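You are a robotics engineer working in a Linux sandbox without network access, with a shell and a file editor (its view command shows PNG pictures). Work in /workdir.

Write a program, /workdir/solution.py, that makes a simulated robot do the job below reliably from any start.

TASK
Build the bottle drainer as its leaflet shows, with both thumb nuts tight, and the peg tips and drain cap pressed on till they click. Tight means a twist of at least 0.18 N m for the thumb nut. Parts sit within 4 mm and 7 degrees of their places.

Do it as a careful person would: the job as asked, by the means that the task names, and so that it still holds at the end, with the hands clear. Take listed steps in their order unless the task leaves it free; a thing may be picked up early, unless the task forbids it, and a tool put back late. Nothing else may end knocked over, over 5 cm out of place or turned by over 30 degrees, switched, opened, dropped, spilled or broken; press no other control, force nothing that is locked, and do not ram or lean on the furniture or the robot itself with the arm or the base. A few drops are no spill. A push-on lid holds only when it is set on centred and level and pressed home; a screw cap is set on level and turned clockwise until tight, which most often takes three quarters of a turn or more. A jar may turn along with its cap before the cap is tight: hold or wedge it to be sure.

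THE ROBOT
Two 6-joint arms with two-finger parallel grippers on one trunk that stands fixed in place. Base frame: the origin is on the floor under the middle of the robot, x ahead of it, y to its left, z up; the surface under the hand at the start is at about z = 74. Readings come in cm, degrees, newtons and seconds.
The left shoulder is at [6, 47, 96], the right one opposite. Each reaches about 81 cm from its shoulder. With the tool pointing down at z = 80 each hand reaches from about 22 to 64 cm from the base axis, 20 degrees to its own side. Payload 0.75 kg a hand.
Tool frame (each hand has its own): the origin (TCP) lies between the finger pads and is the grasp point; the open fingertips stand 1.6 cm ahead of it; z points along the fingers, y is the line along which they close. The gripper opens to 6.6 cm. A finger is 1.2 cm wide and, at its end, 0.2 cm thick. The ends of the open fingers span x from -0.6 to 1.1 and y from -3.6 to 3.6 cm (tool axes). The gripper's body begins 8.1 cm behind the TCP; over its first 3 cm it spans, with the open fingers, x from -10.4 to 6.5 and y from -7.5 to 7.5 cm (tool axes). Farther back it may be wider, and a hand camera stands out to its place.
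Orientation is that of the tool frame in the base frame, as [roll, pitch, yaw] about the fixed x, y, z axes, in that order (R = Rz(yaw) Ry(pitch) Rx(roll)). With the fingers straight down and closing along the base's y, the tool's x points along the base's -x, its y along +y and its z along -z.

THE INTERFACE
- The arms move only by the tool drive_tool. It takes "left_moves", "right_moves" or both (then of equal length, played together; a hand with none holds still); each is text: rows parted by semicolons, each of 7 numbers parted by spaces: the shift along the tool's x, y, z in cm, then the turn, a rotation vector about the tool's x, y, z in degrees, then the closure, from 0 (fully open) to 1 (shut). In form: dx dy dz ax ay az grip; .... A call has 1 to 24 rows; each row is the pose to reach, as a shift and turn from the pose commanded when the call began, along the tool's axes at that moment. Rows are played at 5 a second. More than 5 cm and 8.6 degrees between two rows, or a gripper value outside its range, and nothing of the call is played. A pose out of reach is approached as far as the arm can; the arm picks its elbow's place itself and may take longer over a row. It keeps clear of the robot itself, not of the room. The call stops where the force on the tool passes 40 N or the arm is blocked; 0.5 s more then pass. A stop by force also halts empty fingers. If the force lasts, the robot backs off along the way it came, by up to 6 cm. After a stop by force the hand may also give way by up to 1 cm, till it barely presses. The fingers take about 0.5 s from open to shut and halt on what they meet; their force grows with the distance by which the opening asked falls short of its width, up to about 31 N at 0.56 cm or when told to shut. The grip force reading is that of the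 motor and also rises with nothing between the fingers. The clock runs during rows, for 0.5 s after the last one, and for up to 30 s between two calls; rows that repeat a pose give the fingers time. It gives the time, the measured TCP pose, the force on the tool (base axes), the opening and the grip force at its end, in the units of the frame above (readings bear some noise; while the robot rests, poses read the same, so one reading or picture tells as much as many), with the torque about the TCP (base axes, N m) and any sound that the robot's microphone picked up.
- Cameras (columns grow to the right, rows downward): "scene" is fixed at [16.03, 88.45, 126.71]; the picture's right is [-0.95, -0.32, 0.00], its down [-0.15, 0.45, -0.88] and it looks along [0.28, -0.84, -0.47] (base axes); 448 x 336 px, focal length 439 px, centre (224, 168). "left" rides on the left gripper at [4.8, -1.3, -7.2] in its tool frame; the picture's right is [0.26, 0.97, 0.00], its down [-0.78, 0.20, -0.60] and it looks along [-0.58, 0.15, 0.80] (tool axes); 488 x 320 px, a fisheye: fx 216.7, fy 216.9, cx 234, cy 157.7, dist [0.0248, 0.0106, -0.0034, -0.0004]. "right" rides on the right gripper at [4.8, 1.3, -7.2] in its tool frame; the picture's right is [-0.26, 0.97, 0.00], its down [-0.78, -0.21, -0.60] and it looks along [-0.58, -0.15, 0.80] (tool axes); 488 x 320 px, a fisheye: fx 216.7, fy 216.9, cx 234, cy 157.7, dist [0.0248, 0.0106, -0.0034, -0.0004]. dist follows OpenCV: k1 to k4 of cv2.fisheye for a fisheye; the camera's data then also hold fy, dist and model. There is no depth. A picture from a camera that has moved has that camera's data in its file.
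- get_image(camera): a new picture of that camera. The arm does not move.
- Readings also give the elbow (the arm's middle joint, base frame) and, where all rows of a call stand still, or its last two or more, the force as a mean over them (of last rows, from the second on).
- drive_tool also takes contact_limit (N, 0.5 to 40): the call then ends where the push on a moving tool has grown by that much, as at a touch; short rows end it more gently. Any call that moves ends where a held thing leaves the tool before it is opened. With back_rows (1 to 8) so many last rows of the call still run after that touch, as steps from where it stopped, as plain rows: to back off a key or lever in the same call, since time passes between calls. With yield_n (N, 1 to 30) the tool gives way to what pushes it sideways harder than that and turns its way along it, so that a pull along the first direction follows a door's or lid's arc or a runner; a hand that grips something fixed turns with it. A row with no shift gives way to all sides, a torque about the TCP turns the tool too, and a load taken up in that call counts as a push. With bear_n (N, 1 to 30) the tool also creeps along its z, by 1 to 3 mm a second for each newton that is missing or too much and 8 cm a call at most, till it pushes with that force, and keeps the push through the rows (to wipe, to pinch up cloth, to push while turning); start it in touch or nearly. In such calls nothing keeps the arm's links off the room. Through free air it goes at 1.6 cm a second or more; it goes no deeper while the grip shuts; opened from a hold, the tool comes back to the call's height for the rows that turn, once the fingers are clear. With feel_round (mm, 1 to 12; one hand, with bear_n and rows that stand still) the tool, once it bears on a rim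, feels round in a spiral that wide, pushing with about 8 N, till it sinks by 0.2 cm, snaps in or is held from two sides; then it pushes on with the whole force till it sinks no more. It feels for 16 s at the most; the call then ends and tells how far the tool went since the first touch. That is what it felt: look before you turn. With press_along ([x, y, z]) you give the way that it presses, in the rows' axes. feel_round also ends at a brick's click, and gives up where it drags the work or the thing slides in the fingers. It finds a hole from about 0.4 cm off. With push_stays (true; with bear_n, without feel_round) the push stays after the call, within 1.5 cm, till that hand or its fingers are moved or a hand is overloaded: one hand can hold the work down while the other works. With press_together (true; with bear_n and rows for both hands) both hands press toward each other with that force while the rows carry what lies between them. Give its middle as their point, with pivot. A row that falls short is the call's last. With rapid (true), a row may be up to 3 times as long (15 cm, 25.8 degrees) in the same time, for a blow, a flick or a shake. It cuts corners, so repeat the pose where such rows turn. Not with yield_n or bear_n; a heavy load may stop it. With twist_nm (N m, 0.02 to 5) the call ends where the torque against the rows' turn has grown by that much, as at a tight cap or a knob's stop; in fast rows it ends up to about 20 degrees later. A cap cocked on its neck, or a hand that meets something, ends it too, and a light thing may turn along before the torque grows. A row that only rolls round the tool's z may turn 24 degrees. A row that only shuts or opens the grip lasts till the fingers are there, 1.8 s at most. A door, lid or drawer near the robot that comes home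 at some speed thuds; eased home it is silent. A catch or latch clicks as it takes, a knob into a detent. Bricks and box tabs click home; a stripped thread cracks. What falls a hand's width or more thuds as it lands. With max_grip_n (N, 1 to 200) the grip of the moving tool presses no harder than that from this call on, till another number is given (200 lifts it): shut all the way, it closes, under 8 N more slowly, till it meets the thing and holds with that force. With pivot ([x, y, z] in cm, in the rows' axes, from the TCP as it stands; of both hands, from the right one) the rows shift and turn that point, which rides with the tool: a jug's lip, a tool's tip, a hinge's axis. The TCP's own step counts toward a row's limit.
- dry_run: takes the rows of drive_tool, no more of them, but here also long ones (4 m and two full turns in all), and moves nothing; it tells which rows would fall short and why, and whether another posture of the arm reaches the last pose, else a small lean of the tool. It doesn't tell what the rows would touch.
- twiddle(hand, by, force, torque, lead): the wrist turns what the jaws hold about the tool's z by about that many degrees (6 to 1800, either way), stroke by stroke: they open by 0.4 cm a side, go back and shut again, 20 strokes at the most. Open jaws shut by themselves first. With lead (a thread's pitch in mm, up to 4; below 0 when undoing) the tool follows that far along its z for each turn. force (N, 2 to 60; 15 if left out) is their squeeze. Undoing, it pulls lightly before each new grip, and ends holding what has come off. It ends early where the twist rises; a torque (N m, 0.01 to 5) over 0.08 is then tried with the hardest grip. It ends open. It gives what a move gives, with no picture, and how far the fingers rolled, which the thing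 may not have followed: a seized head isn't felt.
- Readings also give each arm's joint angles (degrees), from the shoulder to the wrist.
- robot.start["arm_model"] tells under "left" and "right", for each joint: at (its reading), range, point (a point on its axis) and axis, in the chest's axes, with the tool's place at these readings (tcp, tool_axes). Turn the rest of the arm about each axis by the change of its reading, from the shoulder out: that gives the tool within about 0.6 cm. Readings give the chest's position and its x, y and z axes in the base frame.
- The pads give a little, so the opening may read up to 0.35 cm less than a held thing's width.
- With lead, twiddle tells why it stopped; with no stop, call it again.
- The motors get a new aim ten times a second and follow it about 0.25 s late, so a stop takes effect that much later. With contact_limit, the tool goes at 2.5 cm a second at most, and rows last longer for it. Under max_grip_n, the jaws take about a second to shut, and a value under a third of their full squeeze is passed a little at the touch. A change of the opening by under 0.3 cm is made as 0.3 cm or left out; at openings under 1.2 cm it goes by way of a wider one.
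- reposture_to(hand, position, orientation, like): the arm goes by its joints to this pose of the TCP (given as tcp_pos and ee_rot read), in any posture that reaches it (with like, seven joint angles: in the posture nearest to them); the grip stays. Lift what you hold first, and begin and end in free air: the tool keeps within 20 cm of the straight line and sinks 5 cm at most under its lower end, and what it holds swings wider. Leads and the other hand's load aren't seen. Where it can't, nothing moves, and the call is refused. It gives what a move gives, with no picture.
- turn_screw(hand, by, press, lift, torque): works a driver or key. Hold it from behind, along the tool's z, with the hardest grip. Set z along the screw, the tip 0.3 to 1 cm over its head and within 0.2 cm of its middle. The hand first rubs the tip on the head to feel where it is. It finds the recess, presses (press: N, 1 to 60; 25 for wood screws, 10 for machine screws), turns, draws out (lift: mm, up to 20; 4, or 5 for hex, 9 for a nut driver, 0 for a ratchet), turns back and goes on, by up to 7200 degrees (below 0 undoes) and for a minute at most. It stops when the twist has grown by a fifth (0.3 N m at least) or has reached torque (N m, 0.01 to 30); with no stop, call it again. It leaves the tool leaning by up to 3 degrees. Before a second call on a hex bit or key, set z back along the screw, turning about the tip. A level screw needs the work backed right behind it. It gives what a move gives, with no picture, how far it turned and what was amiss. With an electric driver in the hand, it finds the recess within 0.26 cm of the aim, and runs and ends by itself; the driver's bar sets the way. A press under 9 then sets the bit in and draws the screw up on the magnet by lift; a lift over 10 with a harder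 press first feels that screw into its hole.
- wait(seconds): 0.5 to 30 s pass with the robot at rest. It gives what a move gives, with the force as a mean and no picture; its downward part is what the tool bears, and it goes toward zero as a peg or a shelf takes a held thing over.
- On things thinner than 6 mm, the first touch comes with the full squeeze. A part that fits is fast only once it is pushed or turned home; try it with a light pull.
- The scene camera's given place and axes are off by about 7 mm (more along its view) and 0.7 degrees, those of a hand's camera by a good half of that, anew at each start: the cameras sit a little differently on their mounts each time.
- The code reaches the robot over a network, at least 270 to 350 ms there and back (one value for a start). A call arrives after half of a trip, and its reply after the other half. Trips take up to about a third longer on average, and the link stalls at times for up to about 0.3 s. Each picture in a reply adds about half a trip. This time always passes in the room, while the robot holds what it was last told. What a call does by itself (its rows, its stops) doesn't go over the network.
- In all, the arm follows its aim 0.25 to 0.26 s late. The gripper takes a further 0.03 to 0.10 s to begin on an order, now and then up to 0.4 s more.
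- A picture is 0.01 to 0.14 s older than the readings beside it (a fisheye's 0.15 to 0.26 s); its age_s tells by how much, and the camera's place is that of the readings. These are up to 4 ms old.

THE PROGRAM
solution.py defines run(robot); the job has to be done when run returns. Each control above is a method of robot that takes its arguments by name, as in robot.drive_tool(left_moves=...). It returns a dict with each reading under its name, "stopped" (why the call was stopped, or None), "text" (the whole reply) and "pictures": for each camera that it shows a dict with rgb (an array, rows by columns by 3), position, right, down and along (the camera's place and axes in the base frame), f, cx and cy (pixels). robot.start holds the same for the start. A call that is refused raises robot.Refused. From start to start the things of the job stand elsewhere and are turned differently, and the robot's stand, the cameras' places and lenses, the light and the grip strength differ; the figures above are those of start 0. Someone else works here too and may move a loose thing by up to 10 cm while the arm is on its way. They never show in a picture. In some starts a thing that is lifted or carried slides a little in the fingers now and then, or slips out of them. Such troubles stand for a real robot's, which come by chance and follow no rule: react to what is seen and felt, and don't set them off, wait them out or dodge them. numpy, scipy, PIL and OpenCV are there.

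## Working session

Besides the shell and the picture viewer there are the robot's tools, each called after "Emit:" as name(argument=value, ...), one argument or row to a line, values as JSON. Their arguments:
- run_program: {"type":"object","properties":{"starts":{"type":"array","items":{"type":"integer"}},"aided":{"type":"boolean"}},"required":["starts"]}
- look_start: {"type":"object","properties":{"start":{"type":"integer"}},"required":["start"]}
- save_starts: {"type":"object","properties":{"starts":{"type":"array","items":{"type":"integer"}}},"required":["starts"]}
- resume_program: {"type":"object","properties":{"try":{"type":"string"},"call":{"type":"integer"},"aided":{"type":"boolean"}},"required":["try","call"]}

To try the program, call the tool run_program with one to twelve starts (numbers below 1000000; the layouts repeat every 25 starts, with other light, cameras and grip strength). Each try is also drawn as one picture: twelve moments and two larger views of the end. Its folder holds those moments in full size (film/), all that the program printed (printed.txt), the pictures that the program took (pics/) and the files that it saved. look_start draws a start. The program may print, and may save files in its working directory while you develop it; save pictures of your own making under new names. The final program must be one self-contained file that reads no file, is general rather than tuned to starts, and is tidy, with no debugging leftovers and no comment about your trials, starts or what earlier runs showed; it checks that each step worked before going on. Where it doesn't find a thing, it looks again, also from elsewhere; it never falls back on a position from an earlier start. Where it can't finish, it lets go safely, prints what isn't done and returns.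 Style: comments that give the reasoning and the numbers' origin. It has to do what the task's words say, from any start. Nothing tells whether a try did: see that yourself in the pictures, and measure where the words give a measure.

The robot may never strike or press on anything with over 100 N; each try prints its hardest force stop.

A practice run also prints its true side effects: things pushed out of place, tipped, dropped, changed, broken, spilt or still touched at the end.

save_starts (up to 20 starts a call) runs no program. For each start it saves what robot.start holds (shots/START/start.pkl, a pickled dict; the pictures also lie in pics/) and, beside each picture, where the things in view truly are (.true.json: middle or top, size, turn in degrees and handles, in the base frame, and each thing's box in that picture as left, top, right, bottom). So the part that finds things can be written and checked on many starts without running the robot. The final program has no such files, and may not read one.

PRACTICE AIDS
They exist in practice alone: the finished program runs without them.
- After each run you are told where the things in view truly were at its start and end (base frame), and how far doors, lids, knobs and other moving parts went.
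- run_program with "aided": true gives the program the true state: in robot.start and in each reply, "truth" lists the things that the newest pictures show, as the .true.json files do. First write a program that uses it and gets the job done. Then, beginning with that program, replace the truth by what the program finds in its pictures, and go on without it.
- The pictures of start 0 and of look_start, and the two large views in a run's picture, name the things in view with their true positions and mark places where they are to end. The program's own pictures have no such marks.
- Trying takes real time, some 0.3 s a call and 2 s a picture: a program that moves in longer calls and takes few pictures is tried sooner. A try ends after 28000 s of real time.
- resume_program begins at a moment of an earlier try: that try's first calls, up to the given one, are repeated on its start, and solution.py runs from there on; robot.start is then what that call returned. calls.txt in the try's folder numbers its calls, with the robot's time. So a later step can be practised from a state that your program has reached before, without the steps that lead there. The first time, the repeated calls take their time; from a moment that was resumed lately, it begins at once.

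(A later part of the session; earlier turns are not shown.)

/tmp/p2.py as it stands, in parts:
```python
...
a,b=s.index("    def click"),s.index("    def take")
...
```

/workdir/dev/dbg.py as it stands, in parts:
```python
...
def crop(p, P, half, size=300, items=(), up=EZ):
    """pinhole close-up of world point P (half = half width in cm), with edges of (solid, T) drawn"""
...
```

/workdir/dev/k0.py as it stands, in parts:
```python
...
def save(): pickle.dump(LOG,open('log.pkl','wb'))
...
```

Emit:
run_program(
  starts=[110,111,112,113,114,115,116,117,118,121,122,123],
)

```text
start 110: the program ran to its end; ended at 2619 s after 1081 calls; force stops 0; side effects: none; picture: runs/019_start110/film.png
truly, at the start (base frame, cm): drainer base middle [55.8, 3.7, 76.2], turned -86.0 degrees; saucer hoop middle [61.8, 39.9, 78.9], turned -5.0 degrees; bottle peg middle [54.5, -21.7, 80.8], turned -85.0 degrees; saucer hoop middle [61.4, 35.7, 78.9], turned -5.0 degrees; bottle peg middle [55.0, -27.7, 80.8], turned -85.0 degrees; saucer hoop middle [61.1, 31.5, 78.9], turned -5.0 degrees; bottle peg middle [60.4, -21.2, 80.8], turned -85.0 degrees; saucer hoop middle [60.6, 26.2, 78.9], turned -5.0 degrees; bottle peg middle [61.0, -27.1, 80.8], turned -85.0 degrees; square post middle [66.4, -20.6, 82.9], turned -85.0 degrees; square post middle [67.0, -26.6, 82.9], turned -85.0 degrees; cross bar middle [32.5, 4.5, 74.5], turned -90.0 degrees; cutlery box middle [38.3, 12.9, 77.6], turned 180.0 degrees; cutlery divider middle [34.8, 24.8, 79.0], turned -86.0 degrees; peg tip middle [38.0, 37.9, 75.1], turned 39.0 degrees; peg tip middle [47.2, 25.2, 75.1], turned -141.0 degrees
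truly, at the end (base frame, cm): drainer base middle [48.2, 1.7, 76.2], turned -88.0 degrees; saucer hoop middle [45.5, 5.2, 79.5], turned 2.0 degrees; bottle peg middle [48.8, 0.5, 81.4], turned -30.0 degrees; saucer hoop middle [45.5, 8.4, 79.5], turned 2.0 degrees; bottle peg middle [49.0, -4.4, 81.4], turned -57.0 degrees; saucer hoop middle [45.3, 12.0, 79.5], turned 2.0 degrees; bottle peg middle [42.5, -4.7, 81.4], turned -31.0 degrees; saucer hoop middle [45.2, 14.8, 79.5], turned 2.0 degrees; bottle peg middle [42.3, 0.3, 81.4], turned -87.0 degrees; square post middle [55.1, 14.0, 83.5], turned 89.0 degrees; square post middle [56.1, -10.0, 83.5], turned -91.0 degrees; cross bar middle [55.6, 2.0, 90.5], turned -88.0 degrees; cutlery box middle [48.2, -10.4, 78.6], turned 93.0 degrees; cutlery divider middle [48.2, -10.5, 79.9], turned -87.0 degrees; peg tip middle [42.2, 0.3, 87.9], turned -107.0 degrees; peg tip middle [48.8, 0.5, 87.9], turned -79.0 degrees
The bottle drainer is built.

start 111: the program ran to its end; ended at 2532 s after 1056 calls; force stops 0; side effects: none; picture: runs/019_start111/film.png
truly, at the start (base frame, cm): drainer base middle [52.3, 13.2, 76.2], turned -85.0 degrees; saucer hoop middle [55.1, 48.1, 78.9], turned -4.0 degrees; bottle peg middle [46.4, -8.7, 80.8], turned -106.0 degrees; saucer hoop middle [54.8, 43.9, 78.9], turned -4.0 degrees; bottle peg middle [44.7, -14.5, 80.8], turned -106.0 degrees; saucer hoop middle [54.5, 39.7, 78.9], turned -4.0 degrees; bottle peg middle [52.2, -10.4, 80.8], turned -106.0 degrees; saucer hoop middle [54.2, 34.4, 78.9], turned -4.0 degrees; bottle peg middle [50.5, -16.1, 80.8], turned -106.0 degrees; square post middle [57.9, -12.1, 82.9], turned -106.0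 degrees; square post middle [56.3, -17.8, 82.9], turned -106.0 degrees; cross bar middle [24.9, 6.9, 74.5], turned 92.0 degrees; cutlery box middle [32.7, 33.8, 77.6], turned -151.0 degrees; cutlery divider middle [38.1, 43.8, 79.0], turned -124.0 degrees; peg tip middle [30.4, 12.2, 75.1], turned -135.0 degrees; peg tip middle [35.5, 0.8, 75.1], turned 154.0 degrees
truly, at the end (base frame, cm): drainer base middle [39.8, 11.1, 76.2], turned -92.0 degrees; saucer hoop middle [37.6, 17.6, 79.5], turned -2.0 degrees; bottle peg middle [40.1, 4.9, 81.4], turned -106.0 degrees; saucer hoop middle [37.7, 21.0, 79.5], turned -2.0 degrees; bottle peg middle [40.3, 9.9, 81.4], turned -46.0 degrees; saucer hoop middle [37.9, 24.4, 79.5], turned -2.0 degrees; bottle peg middle [33.6, 5.2, 81.4], turned -81.0 degrees; saucer hoop middle [37.5, 14.2, 79.5], turned -2.0 degrees; bottle peg middle [33.8, 10.2, 81.4], turned -118.0 degrees; square post middle [46.7, -1.1, 83.5], turned -94.0 degrees; square post middle [47.7, 22.8, 83.5], turned -4.0 degrees; cross bar middle [47.2, 10.8, 90.5], turned 88.0 degrees; cutlery box middle [38.8, -1.1, 78.6], turned 88.0 degrees; cutlery divider middle [38.8, -1.1, 79.9], turned -93.0 degrees; peg tip middle [40.3, 9.9, 87.9], turned 43.0 degrees; peg tip middle [33.8, 10.2, 87.9], turned 106.0 degrees
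The bottle drainer is built.

start 112: the program ran to its end; ended at 2735 s after 1172 calls; force stops 0; side effects: none; picture: runs/019_start112/film.png
truly, at the start (base frame, cm): drainer base middle [59.2, 13.5, 76.2], turned -92.0 degrees; saucer hoop middle [62.5, 47.7, 78.9], turned 13.0 degrees; bottle peg middle [54.9, -15.6, 80.8], turned -64.0 degrees; saucer hoop middle [63.5, 43.6, 78.9], turned 13.0 degrees; bottle peg middle [57.6, -21.0, 80.8], turned -64.0 degrees; saucer hoop middle [64.4, 39.5, 78.9], turned 13.0 degrees; bottle peg middle [60.3, -13.0, 80.8], turned -64.0 degrees; saucer hoop middle [65.6, 34.4, 78.9], turned 13.0 degrees; bottle peg middle [63.0, -18.3, 80.8], turned -64.0 degrees; square post middle [65.7, -10.3, 82.9], turned -64.0 degrees; square post middle [68.3, -15.7, 82.9], turned -64.0 degrees; cross bar middle [36.9, 15.7, 74.5], turned -98.0 degrees; cutlery box middle [40.7, 37.8, 77.6], turned -18.0 degrees; cutlery divider middle [41.5, 47.5, 79.0], turned -79.0 degrees; peg tip middle [48.6, 39.2, 75.1], turned -172.0 degrees; peg tip middle [45.1, 22.4, 75.1], turned -135.0 degrees
truly, at the end (base frame, cm): drainer base middle [52.1, 12.9, 76.2], turned -87.0 degrees; saucer hoop middle [49.4, 15.8, 79.5], turned 3.0 degrees; bottle peg middle [52.6, 11.7, 81.4], turned -8.0 degrees; saucer hoop middle [49.3, 19.2, 79.5], turned 3.0 degrees; bottle peg middle [52.9, 6.7, 81.4], turned 3.0 degrees; saucer hoop middle [49.1, 22.6, 79.5], turned 3.0 degrees; bottle peg middle [46.1, 11.4, 81.4], turned 4.0 degrees; saucer hoop middle [48.9, 26.0, 79.5], turned 3.0 degrees; bottle peg middle [46.4, 6.4, 81.4], turned -28.0 degrees; square post middle [58.9, 25.2, 83.5], turned 89.0 degrees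; square post middle [60.1, 1.3, 83.5], turned 1.0 degrees; cross bar middle [59.4, 13.3, 90.5], turned -87.0 degrees; cutlery box middle [52.2, 0.6, 78.6], turned -87.0 degrees; cutlery divider middle [52.3, 0.6, 79.9], turned 93.0 degrees; peg tip middle [46.1, 11.4, 87.9], turned 89.0 degrees; peg tip middle [46.4, 6.4, 87.9], turned -132.0 degrees
The bottle drainer is built.

start 113: the program ran to its end; ended at 2412 s after 1046 calls; force stops 0; side effects: none; picture: runs/019_start113/film.png
truly, at the start (base frame, cm): drainer base middle [52.1, 7.8, 76.2], turned -90.0 degrees; saucer hoop middle [51.7, 44.9, 78.9], turned 2.0 degrees; bottle peg middle [43.4, -17.8, 80.8], turned -77.0 degrees; saucer hoop middle [51.9, 40.7, 78.9], turned 2.0 degrees; bottle peg middle [44.7, -23.7, 80.8], turned -77.0 degrees; saucer hoop middle [52.0, 36.5, 78.9], turned 2.0 degrees; bottle peg middle [49.2, -16.5, 80.8], turned -77.0 degrees; saucer hoop middle [52.2, 31.2, 78.9], turned 2.0 degrees; bottle peg middle [50.5, -22.4, 80.8], turned -77.0 degrees; square post middle [55.1, -15.2, 82.9], turned -77.0 degrees; square post middle [56.4, -21.1, 82.9], turned -77.0 degrees; cross bar middle [28.9, 8.3, 74.5], turned -91.0 degrees; cutlery box middle [34.3, 28.4, 77.6], turned 66.0 degrees; cutlery divider middle [37.7, 37.6, 79.0], turned -68.0 degrees; peg tip middle [26.1, 26.6, 75.1], turned 110.0 degrees; peg tip middle [30.1, 38.5, 75.1], turned 174.0 degrees
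truly, at the end (base frame, cm): drainer base middle [44.6, 5.6, 76.2], turned -91.0 degrees; saucer hoop middle [42.2, 12.7, 79.5], turned 179.0 degrees; bottle peg middle [45.1, 4.4, 81.4], turned 7.0 degrees; saucer hoop middle [42.3, 16.0, 79.5], turned -1.0 degrees; bottle peg middle [38.5, 4.6, 81.4], turned -16.0 degrees; saucer hoop middle [42.4, 19.5, 79.5], turned -1.0 degrees; bottle peg middle [38.4, -0.5, 81.4], turned -15.0 degrees; saucer hoop middle [42.2, 9.2, 79.5], turned -1.0 degrees; bottle peg middle [44.9, -0.6, 81.4], turned -139.0 degrees; square post middle [52.2, 17.4, 83.5], turned 87.0 degrees; square post middle [51.7, -6.5, 83.5], turned -94.0 degrees; cross bar middle [51.9, 5.4, 90.5], turned 89.0 degrees; cutlery box middle [43.8, -6.5, 78.6], turned -91.0 degrees; cutlery divider middle [43.8, -6.4, 79.9], turned 89.0 degrees; peg tip middle [38.5, 4.6, 87.9], turned 18.0 degrees; peg tip middle [45.1, 4.4, 87.9], turned -67.0 degrees
The bottle drainer is built.

start 114: the program ran to its end; ended at 3120 s after 1259 calls; force stops 0; side effects: none; picture: runs/019_start114/film.png
truly, at the start (base frame, cm): drainer base middle [54.9, 2.5, 76.2], turned -91.0 degrees; saucer hoop middle [60.7, 38.7, 78.9], turned -9.0 degrees; bottle peg middle [48.5, -18.5, 80.8], turned -90.0 degrees; saucer hoop middle [60.0, 34.6, 78.9], turned -9.0 degrees; bottle peg middle [48.5, -24.5, 80.8], turned -90.0 degrees; saucer hoop middle [59.3, 30.4, 78.9], turned -9.0 degrees; bottle peg middle [54.5, -18.5, 80.8], turned -90.0 degrees; saucer hoop middle [58.4, 25.2, 78.9], turned -9.0 degrees; bottle peg middle [54.5, -24.5, 80.8], turned -90.0 degrees; square post middle [60.5, -18.5, 82.9], turned -90.0 degrees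; square post middle [60.5, -24.5, 82.9], turned -90.0 degrees; cross bar middle [30.2, 5.3, 74.5], turned -88.0 degrees; cutlery box middle [35.5, 24.0, 77.6], turned -170.0 degrees; cutlery divider middle [41.6, 33.9, 79.0], turned -61.0 degrees; peg tip middle [42.6, 22.6, 75.1], turned 177.0 degrees; peg tip middle [68.9, 15.8, 75.1], turned 102.0 degrees
truly, at the end (base frame, cm): drainer base middle [45.4, 3.1, 76.2], turned -94.0 degrees; saucer hoop middle [43.1, 6.8, 79.5], turned -4.0 degrees; bottle peg middle [45.8, 1.9, 81.4], turned -141.0 degrees; saucer hoop middle [43.4, 10.3, 79.5], turned -4.0 degrees; bottle peg middle [39.3, 2.3, 81.4], turned -18.0 degrees; saucer hoop middle [43.6, 13.7, 79.5], turned -4.0 degrees; bottle peg middle [39.0, -2.6, 81.4], turned -63.0 degrees; saucer hoop middle [43.7, 16.6, 79.5], turned -4.0 degrees; bottle peg middle [45.5, -3.1, 81.4], turned -143.0 degrees; square post middle [53.5, 14.6, 83.5], turned 83.0 degrees; square post middle [52.0, -9.3, 83.5], turned -96.0 degrees; cross bar middle [52.8, 2.7, 90.5], turned -94.0 degrees; cutlery box middle [44.0, -9.1, 78.6], turned -94.0 degrees; cutlery divider middle [44.0, -9.1, 79.9], turned 86.0 degrees; peg tip middle [45.8, 1.9, 87.9], turned -126.0 degrees; peg tip middle [39.3, 2.3, 87.9], turned 130.0 degrees
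Trying again: the cutlery box did not enter its seat
Trying again: the cutlery box did not enter its seat
Trying again: the cutlery box did not enter its seat
Trying again: the divider does not sit in its place
The bottle drainer is built.

start 115: the program ran to its end; ended at 2429 s after 1048 calls; force stops 0; side effects: none; picture: runs/019_start115/film.png
truly, at the start (base frame, cm): drainer base middle [48.5, 4.5, 76.2], turned -90.0 degrees; saucer hoop middle [58.0, 39.5, 78.9], turned 2.0 degrees; bottle peg middle [52.2, -21.1, 80.8], turned -93.0 degrees; saucer hoop middle [58.1, 35.3, 78.9], turned 2.0 degrees; bottle peg middle [51.9, -27.1, 80.8], turned -93.0 degrees; saucer hoop middle [58.2, 31.1, 78.9], turned 2.0 degrees; bottle peg middle [58.2, -21.4, 80.8], turned -93.0 degrees; saucer hoop middle [58.4, 25.8, 78.9], turned 2.0 degrees; bottle peg middle [57.9, -27.4, 80.8], turned -93.0 degrees; square post middle [64.2, -21.7, 82.9], turned -93.0 degrees; square post middle [63.9, -27.7, 82.9], turned -93.0 degrees; cross bar middle [27.1, 3.5, 74.5], turned -96.0 degrees; cutlery box middle [29.8, 22.2, 77.6], turned 86.0 degrees; cutlery divider middle [42.0, 30.1, 79.0], turned -106.0 degrees; peg tip middle [36.7, 38.2, 75.1], turned -10.0 degrees; peg tip middle [41.0, -18.8, 75.1], turned 56.0 degrees
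truly, at the end (base frame, cm): drainer base middle [42.9, 3.7, 76.2], turned -89.0 degrees; saucer hoop middle [40.3, 7.3, 79.5], turned 1.0 degrees; bottle peg middle [43.4, 2.5, 81.4], turned 13.0 degrees; saucer hoop middle [40.1, 13.4, 79.5], turned 1.0 degrees; bottle peg middle [36.9, 2.4, 81.4], turned -28.0 degrees; saucer hoop middle [40.1, 17.3, 79.5], turned 1.0 degrees; bottle peg middle [37.0, -2.6, 81.4], turned -31.0 degrees; saucer hoop middle [40.2, 10.0, 79.5], turned 1.0 degrees; bottle peg middle [43.5, -2.4, 81.4], turned -119.0 degrees; square post middle [50.0, 15.9, 83.5], turned 89.0 degrees; square post middle [50.5, -8.2, 83.5], turned -92.0 degrees; cross bar middle [50.2, 3.9, 90.5], turned -89.0 degrees; cutlery box middle [42.5, -8.5, 78.6], turned -89.0 degrees; cutlery divider middle [42.5, -8.4, 79.9], turned 91.0 degrees; peg tip middle [43.4, 2.5, 87.9], turned -165.0 degrees; peg tip middle [43.5, -2.4, 87.9], turned 132.0 degrees
Trying again: the cutlery box is not where it was
The bottle drainer is built.

start 116: the program ran to its end; ended at 2604 s after 1130 calls; force stops 0; side effects: none; picture: runs/019_start116/film.png
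truly, at the start (base frame, cm): drainer base middle [54.2, 14.6, 76.2], turned -90.0 degrees; saucer hoop middle [57.1, 47.6, 78.9], turned 2.0 degrees; bottle peg middle [54.9, -7.1, 80.8], turned -104.0 degrees; saucer hoop middle [57.3, 43.4, 78.9], turned 2.0 degrees; bottle peg middle [53.5, -13.0, 80.8], turned -104.0 degrees; saucer hoop middle [57.4, 39.2, 78.9], turned 2.0 degrees; bottle peg middle [60.7, -8.5, 80.8], turned -104.0 degrees; saucer hoop middle [57.7, 33.9, 78.9], turned 2.0 degrees; bottle peg middle [59.3, -14.4, 80.8], turned -104.0 degrees; square post middle [66.5, -10.0, 82.9], turned -104.0 degrees; square post middle [65.1, -15.8, 82.9], turned -104.0 degrees; cross bar middle [30.5, 7.6, 74.5], turned 80.0 degrees; cutlery box middle [36.5, 30.8, 77.6], turned 178.0 degrees; cutlery divider middle [32.4, 41.2, 79.0], turned -96.0 degrees; peg tip middle [37.5, 13.1, 75.1], turned -112.0 degrees; peg tip middle [38.8, 7.1, 75.1], turned -71.0 degrees
truly, at the end (base frame, cm): drainer base middle [47.4, 14.3, 76.2], turned -93.0 degrees; saucer hoop middle [45.1, 17.9, 79.5], turned -3.0 degrees; bottle peg middle [41.3, 13.4, 81.4], turned -63.0 degrees; saucer hoop middle [45.2, 20.8, 79.5], turned -3.0 degrees; bottle peg middle [47.8, 13.0, 81.4], turned -62.0 degrees; saucer hoop middle [45.4, 24.2, 79.5], turned -3.0 degrees; bottle peg middle [41.0, 8.4, 81.4], turned -60.0 degrees; saucer hoop middle [45.6, 27.7, 79.5], turned -3.0 degrees; bottle peg middle [47.5, 8.0, 81.4], turned -127.0 degrees; square post middle [54.1, 1.9, 83.5], turned 85.0 degrees; square post middle [55.4, 25.8, 83.5], turned -5.0 degrees; cross bar middle [54.7, 13.9, 90.5], turned -93.0 degrees; cutlery box middle [46.2, 2.1, 78.6], turned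 87.0 degrees; cutlery divider middle [46.3, 2.1, 79.9], turned 87.0 degrees; peg tip middle [47.8, 13.0, 87.9], turned -41.0 degrees; peg tip middle [41.0, 8.4, 87.9], turned -46.0 degrees
Trying again: the peg tip is not where it was
The bottle drainer is built.

start 117: the program ran to its end; ended at 2492 s after 1078 calls; force stops 0; side effects: none; picture: runs/019_start117/film.png
truly, at the start (base frame, cm): drainer base middle [53.8, 13.6, 76.2], turned -93.0 degrees; saucer hoop middle [57.9, 47.2, 78.9], turned -4.0 degrees; bottle peg middle [53.9, -8.8, 80.8], turned -98.0 degrees; saucer hoop middle [57.6, 43.0, 78.9], turned -4.0 degrees; bottle peg middle [53.0, -14.8, 80.8], turned -98.0 degrees; saucer hoop middle [57.4, 38.9, 78.9], turned -4.0 degrees; bottle peg middle [59.8, -9.7, 80.8], turned -98.0 degrees; saucer hoop middle [57.1, 33.6, 78.9], turned -4.0 degrees; bottle peg middle [58.9, -15.6, 80.8], turned -98.0 degrees; square post middle [65.7, -10.6, 82.9], turned -98.0 degrees; square post middle [64.9, -16.5, 82.9], turned -98.0 degrees; cross bar middle [32.1, 13.5, 74.5], turned -89.0 degrees; cutlery box middle [45.8, 38.5, 77.6], turned -151.0 degrees; cutlery divider middle [32.9, 34.8, 79.0], turned -125.0 degrees; peg tip middle [70.6, 42.2, 75.1], turned 163.0 degrees; peg tip middle [36.2, 4.1, 75.1], turned 79.0 degrees
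truly, at the end (base frame, cm): drainer base middle [47.0, 13.6, 76.2], turned -89.0 degrees; saucer hoop middle [44.4, 17.1, 79.5], turned 1.0 degrees; bottle peg middle [41.0, 12.3, 81.4], turned -43.0 degrees; saucer hoop middle [44.3, 20.5, 79.5], turned 1.0 degrees; bottle peg middle [47.5, 12.4, 81.4], turned -42.0 degrees; saucer hoop middle [44.3, 23.5, 79.5], turned 1.0 degrees; bottle peg middle [41.1, 7.3, 81.4], turned -77.0 degrees; saucer hoop middle [44.3, 27.3, 79.5], turned 1.0 degrees; bottle peg middle [47.6, 7.4, 81.4], turned -44.0 degrees; square post middle [54.5, 1.7, 83.5], turned -92.0 degrees; square post middle [54.2, 25.7, 83.5], turned 88.0 degrees; cross bar middle [54.4, 13.6, 90.5], turned 91.0 degrees; cutlery box middle [46.7, 1.3, 78.6], turned -89.0 degrees; cutlery divider middle [46.7, 1.3, 79.9], turned -89.0 degrees; peg tip middle [41.0, 12.3, 87.9], turned 87.0 degrees; peg tip middle [41.1, 7.3, 87.9], turned 19.0 degrees
The bottle drainer is built.

start 118: the program ran to its end; ended at 3831 s after 1537 calls; force stops 0; side effects: none; picture: runs/019_start118/film.png
truly, at the start (base frame, cm): drainer base middle [53.5, 4.5, 76.2], turned -90.0 degrees; saucer hoop middle [59.4, 37.1, 78.9], turned 2.0 degrees; bottle peg middle [49.5, -17.4, 80.8], turned -90.0 degrees; saucer hoop middle [59.5, 32.9, 78.9], turned 2.0 degrees; bottle peg middle [49.5, -23.4, 80.8], turned -90.0 degrees; saucer hoop middle [59.7, 28.7, 78.9], turned 2.0 degrees; bottle peg middle [55.5, -17.4, 80.8], turned -90.0 degrees; saucer hoop middle [59.8, 23.4, 78.9], turned 2.0 degrees; bottle peg middle [55.5, -23.4, 80.8], turned -90.0 degrees; square post middle [61.5, -17.3, 82.9], turned -90.0 degrees; square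 post middle [61.5, -23.3, 82.9], turned -90.0 degrees; cross bar middle [33.7, 5.8, 74.5], turned 86.0 degrees; cutlery box middle [39.4, 27.4, 77.6], turned 138.0 degrees; cutlery divider middle [45.7, 38.0, 79.0], turned -76.0 degrees; peg tip middle [30.2, 22.3, 75.1], turned -75.0 degrees; peg tip middle [68.7, 13.7, 75.1], turned 178.0 degrees
truly, at the end (base frame, cm): drainer base middle [49.1, 4.3, 76.2], turned -92.0 degrees; saucer hoop middle [46.7, 7.5, 79.5], turned -2.0 degrees; bottle peg middle [49.5, 3.1, 81.4], turned -17.0 degrees; saucer hoop middle [46.9, 10.9, 79.5], turned -2.0 degrees; bottle peg middle [49.3, -1.9, 81.4], turned -33.0 degrees; saucer hoop middle [47.0, 14.2, 79.5], turned -2.0 degrees; bottle peg middle [42.8, -1.6, 81.4], turned -62.0 degrees; saucer hoop middle [47.1, 17.6, 79.5], turned -2.0 degrees; bottle peg middle [43.0, 3.4, 81.4], turned -107.0 degrees; square post middle [56.9, 16.0, 83.5], turned 88.0 degrees; square post middle [55.9, -8.0, 83.5], turned -95.0 degrees; cross bar middle [53.2, 11.7, 76.5], turned 94.0 degrees; cutlery box middle [48.0, -7.8, 78.6], turned -92.0 degrees; cutlery divider middle [48.0, -7.8, 79.9], turned 88.0 degrees; peg tip middle [42.8, -1.6, 87.9], turned 27.0 degrees; peg tip middle [43.0, 3.4, 87.9], turned -177.0 degrees
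Trying again: the cross bar did not enter its seat
Trying again: the cross bar did not enter its seat
Trying again: the cross bar did not enter its seat
Trying again: the cross bar does not sit in its place
Trying again: no hand can take the cross bar there
Giving up: no hand can take the cross bar there
Trying again: no hand can take the cross bar there
Trying again: no hand can take the cross bar there
Trying again: no hand can take the cross bar there
Trying again: no hand can take the cross bar there
Trying again: no hand can take the cross bar there
Giving up: no hand can take the cross bar there
Not done: a cross bar is not fitted

start 121: the program ran to its end; ended at 3023 s after 1228 calls; force stops 0; side effects: none; picture: runs/019_start121/film.png
truly, at the start (base frame, cm): drainer base middle [62.1, -7.3, 76.2], turned -95.0 degrees; saucer hoop middle [63.1, 27.5, 78.9], turned 15.0 degrees; bottle peg middle [55.9, -33.7, 80.8], turned -84.0 degrees; saucer hoop middle [64.2, 23.4, 78.9], turned 15.0 degrees; bottle peg middle [56.5, -39.7, 80.8], turned -84.0 degrees; saucer hoop middle [65.2, 19.4, 78.9], turned 15.0 degrees; bottle peg middle [61.8, -33.1, 80.8], turned -84.0 degrees; saucer hoop middle [66.6, 14.3, 78.9], turned 15.0 degrees; bottle peg middle [62.5, -39.1, 80.8], turned -84.0 degrees; square post middle [67.8, -32.5, 82.9], turned -84.0 degrees; square post middle [68.4, -38.4, 82.9], turned -84.0 degrees; cross bar middle [35.0, -2.1, 74.5], turned 97.0 degrees; cutlery box middle [43.2, 14.7, 77.6], turned -157.0 degrees; cutlery divider middle [51.4, 27.6, 79.0], turned -88.0 degrees; peg tip middle [51.7, 19.2, 75.1], turned 155.0 degrees; peg tip middle [38.5, 26.3, 75.1], turned 106.0 degrees
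truly, at the end (base frame, cm): drainer base middle [51.4, -6.8, 76.2], turned -90.0 degrees; saucer hoop middle [48.9, -3.3, 79.5], turned 0.0 degrees; bottle peg middle [51.9, -8.0, 81.4], turned -14.0 degrees; saucer hoop middle [48.8, -0.2, 79.5], turned 0.0 degrees; bottle peg middle [51.9, -13.0, 81.4], turned 0.0 degrees; saucer hoop middle [48.9, 3.5, 79.5], turned 0.0 degrees; bottle peg middle [45.4, -13.1, 81.4], turned -15.0 degrees; saucer hoop middle [48.9, 6.4, 79.5], turned 0.0 degrees; bottle peg middle [45.4, -8.0, 81.4], turned -124.0 degrees; square post middle [58.7, 5.2, 83.5], turned 88.0 degrees; square post middle [58.9, -18.7, 83.5], turned -92.0 degrees; cross bar middle [58.9, -6.8, 90.5], turned 90.0 degrees; cutlery box middle [51.0, -19.0, 78.6], turned 90.0 degrees; cutlery divider middle [51.1, -18.9, 79.9], turned 90.0 degrees; peg tip middle [45.4, -13.1, 87.9], turned 64.0 degrees; peg tip middle [45.4, -8.0, 87.9], turned -1.0 degrees
Trying again: the cutlery box is not where it was
Trying again: the peg tip did not enter its seat
The bottle drainer is built.

start 122: the program ran to its end; ended at 2552 s after 1162 calls; force stops 0; side effects: none; picture: runs/019_start122/film.png
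truly, at the start (base frame, cm): drainer base middle [48.5, 9.5, 76.2], turned -90.0 degrees; saucer hoop middle [53.1, 43.4, 78.9], turned -2.0 degrees; bottle peg middle [46.9, -13.7, 80.8], turned -80.0 degrees; saucer hoop middle [53.0, 39.2, 78.9], turned -2.0 degrees; bottle peg middle [47.9, -19.7, 80.8], turned -80.0 degrees; saucer hoop middle [52.8, 35.0, 78.9], turned -2.0 degrees; bottle peg middle [52.8, -12.7, 80.8], turned -80.0 degrees; saucer hoop middle [52.6, 29.7, 78.9], turned -2.0 degrees; bottle peg middle [53.8, -18.6, 80.8], turned -80.0 degrees; square post middle [58.7, -11.7, 82.9], turned -80.0 degrees; square post middle [59.7, -17.6, 82.9], turned -80.0 degrees; cross bar middle [29.4, 6.9, 74.5], turned -113.0 degrees; cutlery box middle [31.6, 28.4, 77.6], turned -96.0 degrees; cutlery divider middle [30.0, 41.9, 79.0], turned -91.0 degrees; peg tip middle [39.7, 38.2, 75.1], turned 119.0 degrees; peg tip middle [41.9, 32.5, 75.1], turned 52.0 degrees
truly, at the end (base frame, cm): drainer base middle [49.2, 9.5, 76.2], turned -87.0 degrees; saucer hoop middle [46.6, 12.3, 79.5], turned 3.0 degrees; bottle peg middle [49.8, 8.3, 81.4], turned -10.0 degrees; saucer hoop middle [46.4, 15.7, 79.5], turned 3.0 degrees; bottle peg middle [50.0, 3.3, 81.4], turned -11.0 degrees; saucer hoop middle [46.2, 19.7, 79.5], turned 3.0 degrees; bottle peg middle [43.4, 3.0, 81.4], turned -57.0 degrees; saucer hoop middle [46.1, 22.5, 79.5], turned 3.0 degrees; bottle peg middle [43.2, 8.0, 81.4], turned -86.0 degrees; square post middle [56.0, 21.7, 83.5], turned 93.0 degrees; square post middle [57.1, -2.2, 83.5], turned -87.0 degrees; cross bar middle [56.6, 9.7, 90.5], turned -87.0 degrees; cutlery box middle [49.3, -2.8, 78.6], turned 93.0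 degrees; cutlery divider middle [49.2, -2.8, 79.9], turned 93.0 degrees; peg tip middle [50.0, 3.3, 87.9], turned -10.0 degrees; peg tip middle [49.8, 8.3, 87.9], turned 145.0 degrees
Trying again: the left arm was stopped: stopped in row 9 (left hand): the held thing left the tool; the commanded pose is now the measured one
Trying again: the thumb nut was not gripped
The bottle drainer is built.

start 123: the program ran to its end; ended at 2793 s after 1130 calls; force stops 0; side effects: none; picture: runs/019_start123/film.png
truly, at the start (base frame, cm): drainer base middle [53.5, -5.5, 76.2], turned -90.0 degrees; saucer hoop middle [53.8, 28.5, 78.9], turned -3.0 degrees; bottle peg middle [48.5, -28.4, 80.8], turned -92.0 degrees; saucer hoop middle [53.6, 24.3, 78.9], turned -3.0 degrees; bottle peg middle [48.3, -34.4, 80.8], turned -92.0 degrees; saucer hoop middle [53.4, 20.1, 78.9], turned -3.0 degrees; bottle peg middle [54.5, -28.5, 80.8], turned -92.0 degrees; saucer hoop middle [53.1, 14.9, 78.9], turned -3.0 degrees; bottle peg middle [54.3, -34.5, 80.8], turned -92.0 degrees; square post middle [60.5, -28.7, 82.9], turned -92.0 degrees; square post middle [60.3, -34.7, 82.9], turned -92.0 degrees; cross bar middle [34.4, -3.2, 74.5], turned -98.0 degrees; cutlery box middle [33.2, 23.8, 77.6], turned 23.0 degrees; cutlery divider middle [41.8, 21.3, 79.0], turned -80.0 degrees; peg tip middle [66.4, 11.3, 75.1], turned 89.0 degrees; peg tip middle [40.6, 14.2, 75.1], turned 162.0 degrees
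truly, at the end (base frame, cm): drainer base middle [50.4, -6.3, 76.2], turned -89.0 degrees; saucer hoop middle [47.8, 0.7, 79.5], turned 1.0 degrees; bottle peg middle [50.9, -7.4, 81.4], turned -14.0 degrees; saucer hoop middle [47.8, 3.5, 79.5], turned 1.0 degrees; bottle peg middle [51.1, -12.4, 81.4], turned -44.0 degrees; saucer hoop middle [47.6, 6.9, 79.5], turned 1.0 degrees; bottle peg middle [44.5, -12.5, 81.4], turned -31.0 degrees; saucer hoop middle [47.8, -2.7, 79.5], turned 1.0 degrees; bottle peg middle [44.4, -7.6, 81.4], turned -135.0 degrees; square post middle [57.6, 5.9, 83.5], turned -2.0 degrees; square post middle [58.0, -18.1, 83.5], turned -93.0 degrees; cross bar middle [57.9, -6.1, 90.5], turned -89.0 degrees; cutlery box middle [50.2, -18.4, 78.6], turned -89.0 degrees; cutlery divider middle [50.2, -18.3, 79.9], turned 91.0 degrees; peg tip middle [44.4, -7.6, 87.9], turned 90.0 degrees; peg tip middle [50.9, -7.4, 87.9], turned 104.0 degrees
The bottle drainer is built.
```

View /workdir/runs/019_start118/film.png

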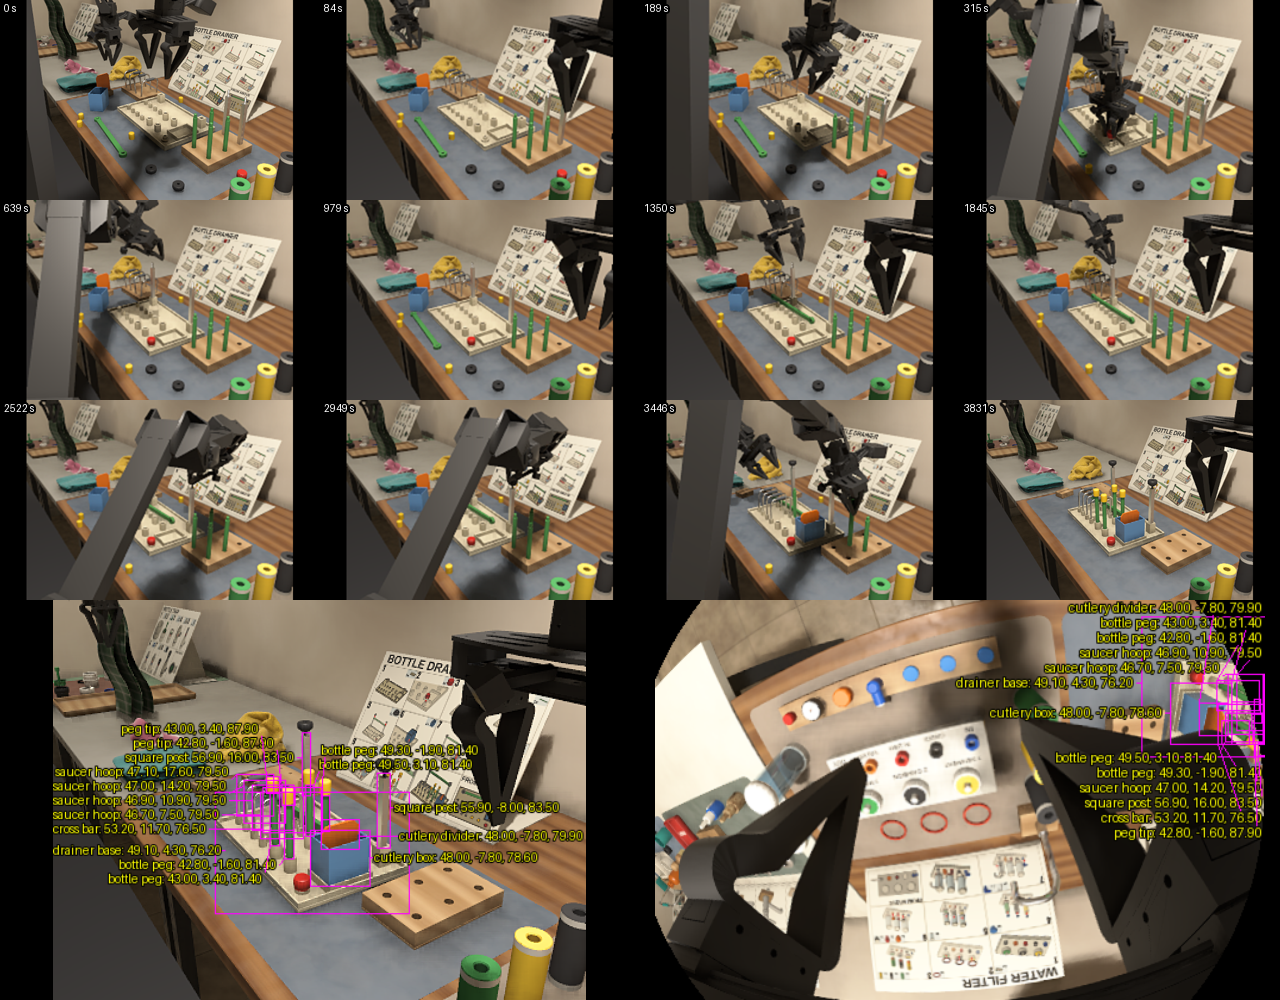

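```bash
cd /workdir && ls runs/019_start118 runs/019_start118/film; ls runs/019_start118/pics | head; ls runs/019_start118/pics | wc -l; head -5 runs/019_start118/calls.txt; cp solution.py o7/solution019.py
```

```text
runs/019_start118:
calls.txt
film
film.png
pics
printed.txt
solution.py

runs/019_start118/film:
00_0s.png
01_84s.png
02_189s.png
03_315s.png
04_639s.png
05_979s.png
06_1350s.png
07_1845s.png
08_2522s.png
09_2949s.png
10_3446s.png
11_3831s.png
000_left.json
000_left.png
000_right.json
000_right.png
000_scene.json
000_scene.png
005_left.json
005_left.png
008_left.json
008_left.png
658
1 1.9 s reposture_to
2 3.8 s reposture_to
3 9.2 s drive_tool
4 9.5 s get_image
5 14.2 s drive_tool
```

```bash
cd /workdir && awk '$2>560 && $2<1260 && $4=="get_image" {printf "%s:%d ", $1, $2}' runs/019_start118/calls.txt; echo; cat runs/019_start118/pics/005_left.json; cat mont.py
```

```text
228:564 233:574 235:577 237:583 242:594 244:596 246:603 251:613 253:616 255:622 265:651 267:656 269:661 273:675 276:685 281:695 283:697 288:707 290:709 295:718 297:721 310:760 324:795 326:799 328:804 332:817 334:820 336:825 340:839 347:855 349:861 352:870 357:880 359:882 364:892 366:895 371:904 373:906 386:946 401:984 403:988 406:995 409:1006 411:1012 415:1026 422:1041 424:1047 427:1055 432:1065 434:1071 436:1077 445:1093 446:1093 449:1102 451:1105 457:1123 459:1126 461:1131 464:1142 466:1146 469:1156 472:1167 474:1171 476:1176 478:1179 480:1184 482:1188 484:1193 488:1205 490:1210 492:1213 494:1217 496:1221 498:1225 500:1229 503:1243 505:1248 508:1257 
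{"position": [41.64, 13.51, 112.52], "right": [0.477, 0.8771, -0.0566], "down": [0.598, -0.2767, 0.7522], "along": [0.644, -0.3927, -0.6565], "f": 216.7, "cx": 234.0, "cy": 157.7, "fy": 216.9, "dist": [0.0248, 0.0106, -0.0034, -0.0004], "model": "fisheye", "age_s": 0.185}import sys
from PIL import Image, ImageDraw
# usage: mont.py out cols scale rot files...
out,cols,sc,rot=sys.argv[1],int(sys.argv[2]),float(sys.argv[3]),int(sys.argv[4]); fs=sys.argv[5:]
ims=[Image.open(f).convert('RGB').rotate(rot) for f in fs]
w,h=int(max(i.width for i in ims)*sc),int(max(i.height for i in ims)*sc)
W=Image.new('RGB',(w*cols,h*((len(ims)+cols-1)//cols)))
for i,im in enumerate(ims):
    im=im.resize((int(im.width*sc),int(im.height*sc)),Image.BICUBIC); d=ImageDraw.Draw(im); d.rectangle((0,0,110,12),fill='black'); d.text((1,0),'/'.join(fs[i].split('/')[-1:]),fill='white')
    W.paste(im,(w*(i%cols),h*(i//cols)))
W.save(out)
```

```bash
cd /workdir && P=runs/019_start118/pics; python mont.py v/a.png 4 0.9 180 $(for n in 276 281 283 288 290 295 297 324 326 328 332 334 422 424 427 432 434 436 445 446; do ls $P/$(printf %03d $((n+1)))_*.png; done)
```

```text
ls: cannot access 'runs/019_start118/pics/282_*.png': No such file or directory
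ls: cannot access 'runs/019_start118/pics/289_*.png': No such file or directory
ls: cannot access 'runs/019_start118/pics/291_*.png': No such file or directory
ls: cannot access 'runs/019_start118/pics/325_*.png': No such file or directory
ls: cannot access 'runs/019_start118/pics/327_*.png': No such file or directory
ls: cannot access 'runs/019_start118/pics/329_*.png': No such file or directory
ls: cannot access 'runs/019_start118/pics/425_*.png': No such file or directory
ls: cannot access 'runs/019_start118/pics/428_*.png': No such file or directory
ls: cannot access 'runs/019_start118/pics/433_*.png': No such file or directory
ls: cannot access 'runs/019_start118/pics/435_*.png': No such file or directory
ls: cannot access 'runs/019_start118/pics/446_*.png': No such file or directory
ls: cannot access 'runs/019_start118/pics/447_*.png': No such file or directory
```

View /workdir/v/a.png

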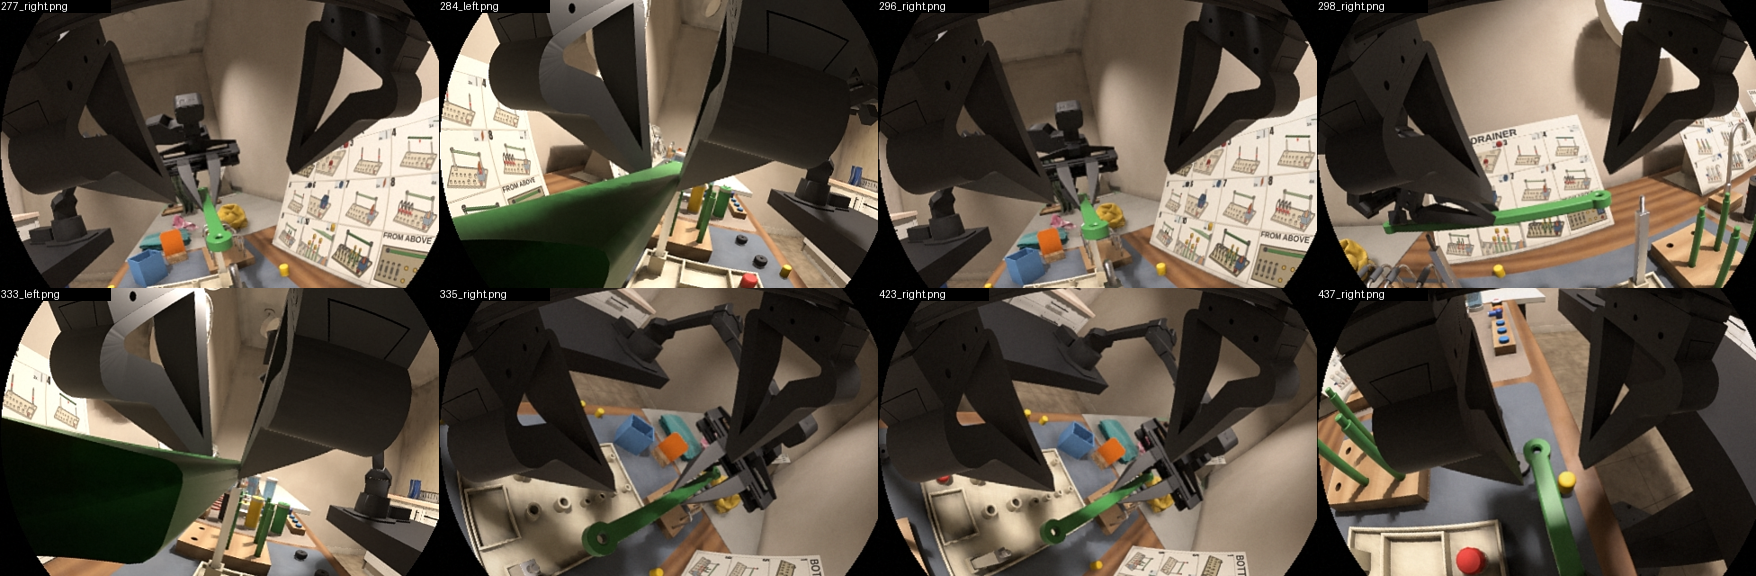

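```bash
cd /workdir && cat > pm.py <<'EOF'
# montage of a final-version run's pictures between two times: pm.py run start t0 t1 [cols scale]
import sys,glob,os,subprocess
run=f'runs/{sys.argv[1]}_start{sys.argv[2]}'; t0,t1=map(float,sys.argv[3:5]); cols,sc=(sys.argv[5:7]+['4','0.8'][len(sys.argv[5:7]):])
T=[float(l.split()[1]) for l in open(run+'/calls.txt') if 'get_image' in l]
F=sorted((f for f in glob.glob(run+'/pics/*.png') if not os.path.basename(f).startswith('000')),key=lambda f:int(os.path.basename(f).split('_')[0]))
print(len(T),len(F)); sel=[(t,f) for t,f in zip(T,F) if t0<=t<=t1]; print([(int(t),os.path.basename(f)[:-4]) for t,f in sel])
subprocess.run(['python','mont.py','v/a.png',cols,sc,'180']+[f for t,f in sel])
EOF
python pm.py 019 118 500 670
```

```text
326 326
[(506, '241_left'), (517, '248_left'), (518, '249_right'), (525, '253_left'), (525, '254_right'), (531, '256_left'), (551, '265_left'), (557, '267_right'), (564, '269_right'), (574, '275_left'), (577, '277_right'), (583, '279_right'), (594, '284_left'), (596, '286_right'), (603, '288_right'), (613, '294_left'), (616, '296_right'), (622, '298_right'), (651, '309_right'), (656, '311_right'), (661, '313_right')]
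```

View /workdir/v/a.png

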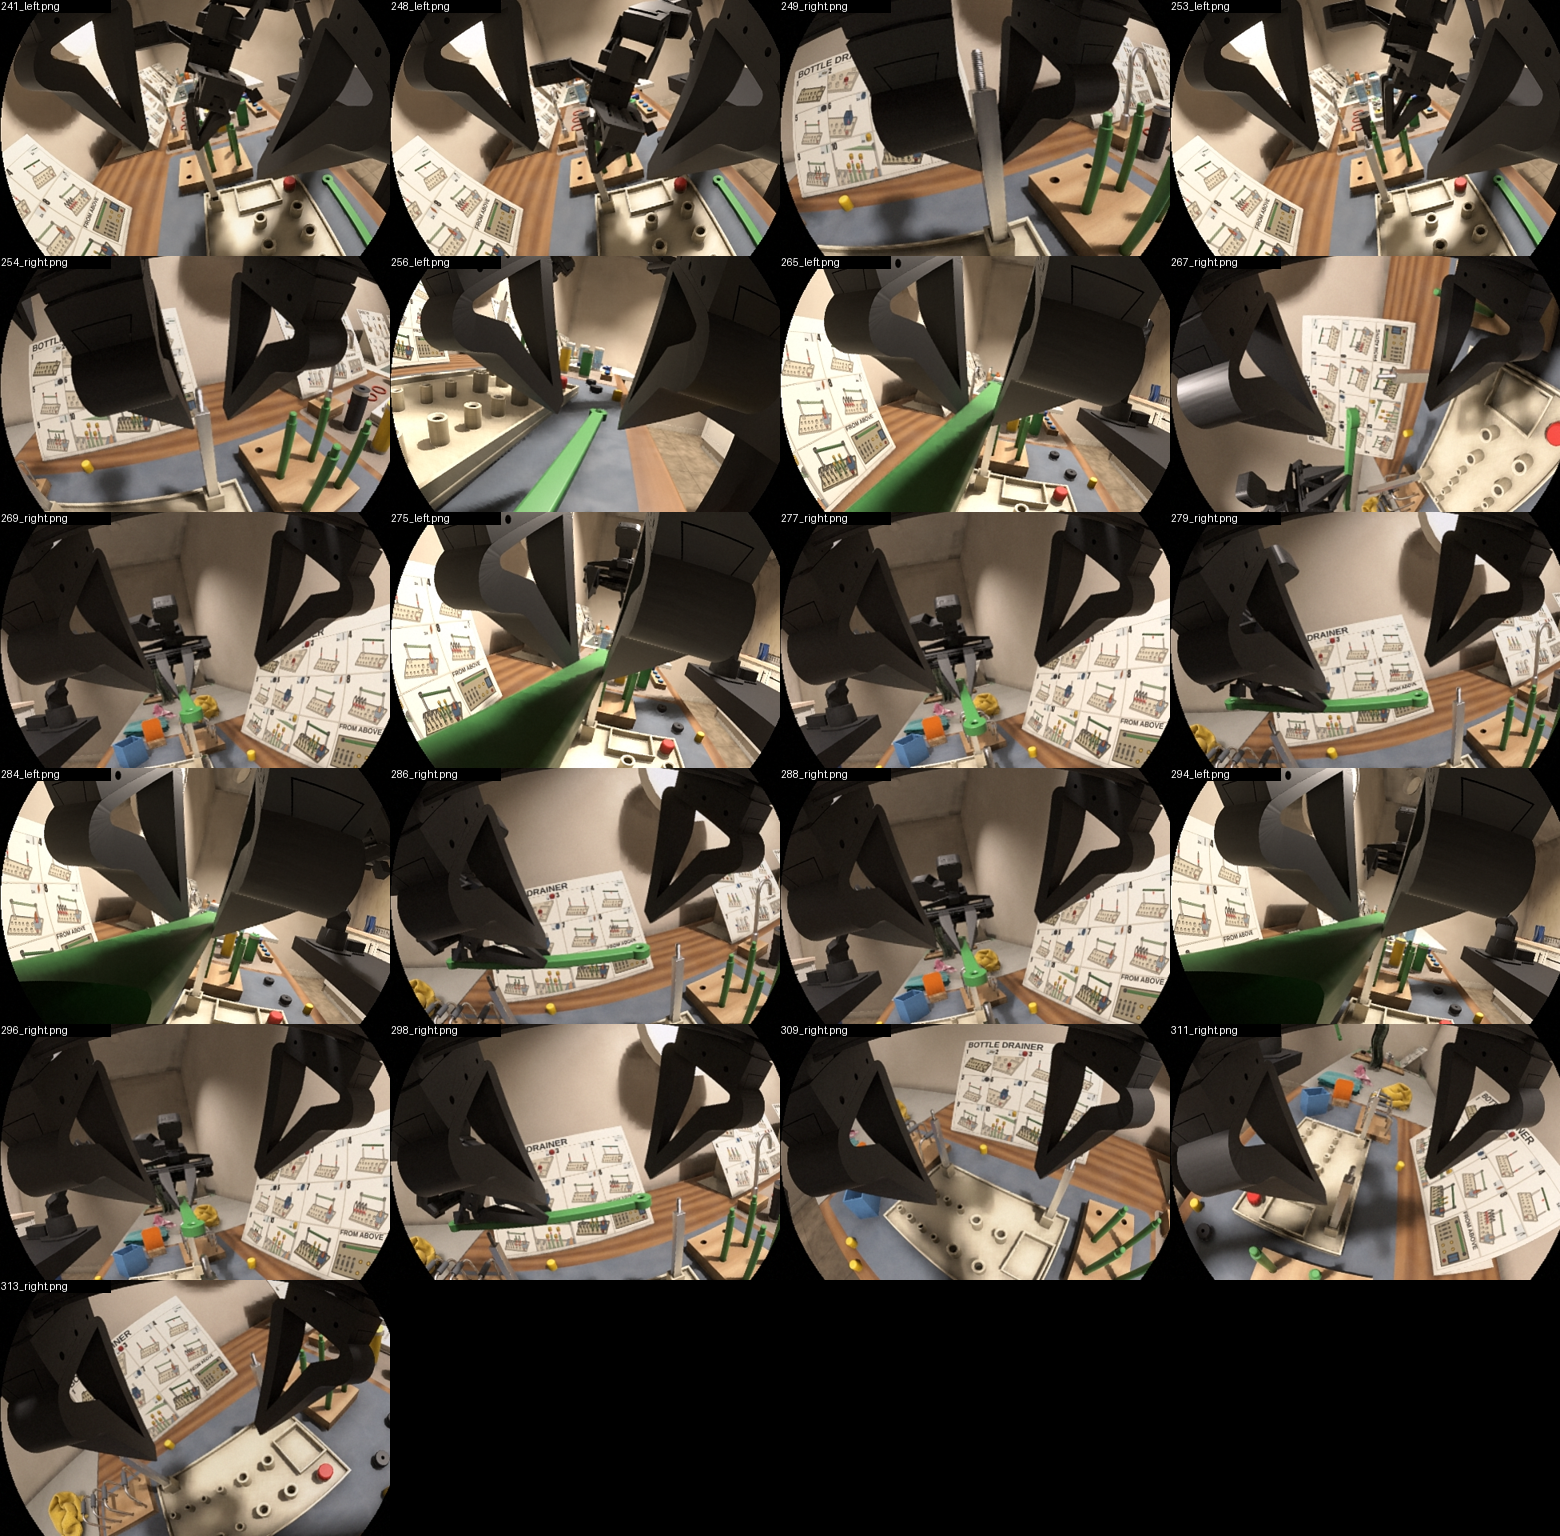

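```bash
cd /workdir && python -c "
from PIL import Image
import glob
fs=sorted(glob.glob('runs/019_start118/film/*.png'))
ims=[Image.open(fs[i]).convert('RGB') for i in (0,2,3,5)]
print(ims[0].size); w,h=ims[0].size
W=Image.new('RGB',(1200,900))
for i,im in enumerate(ims): W.paste(im.crop((int(w*.1),int(h*.35),int(w*.7),int(h*.95))).resize((600,450),Image.BICUBIC),(600*(i%2),450*(i//2)))
W.save('v/a.png')"
```

```text
(640, 400)
```

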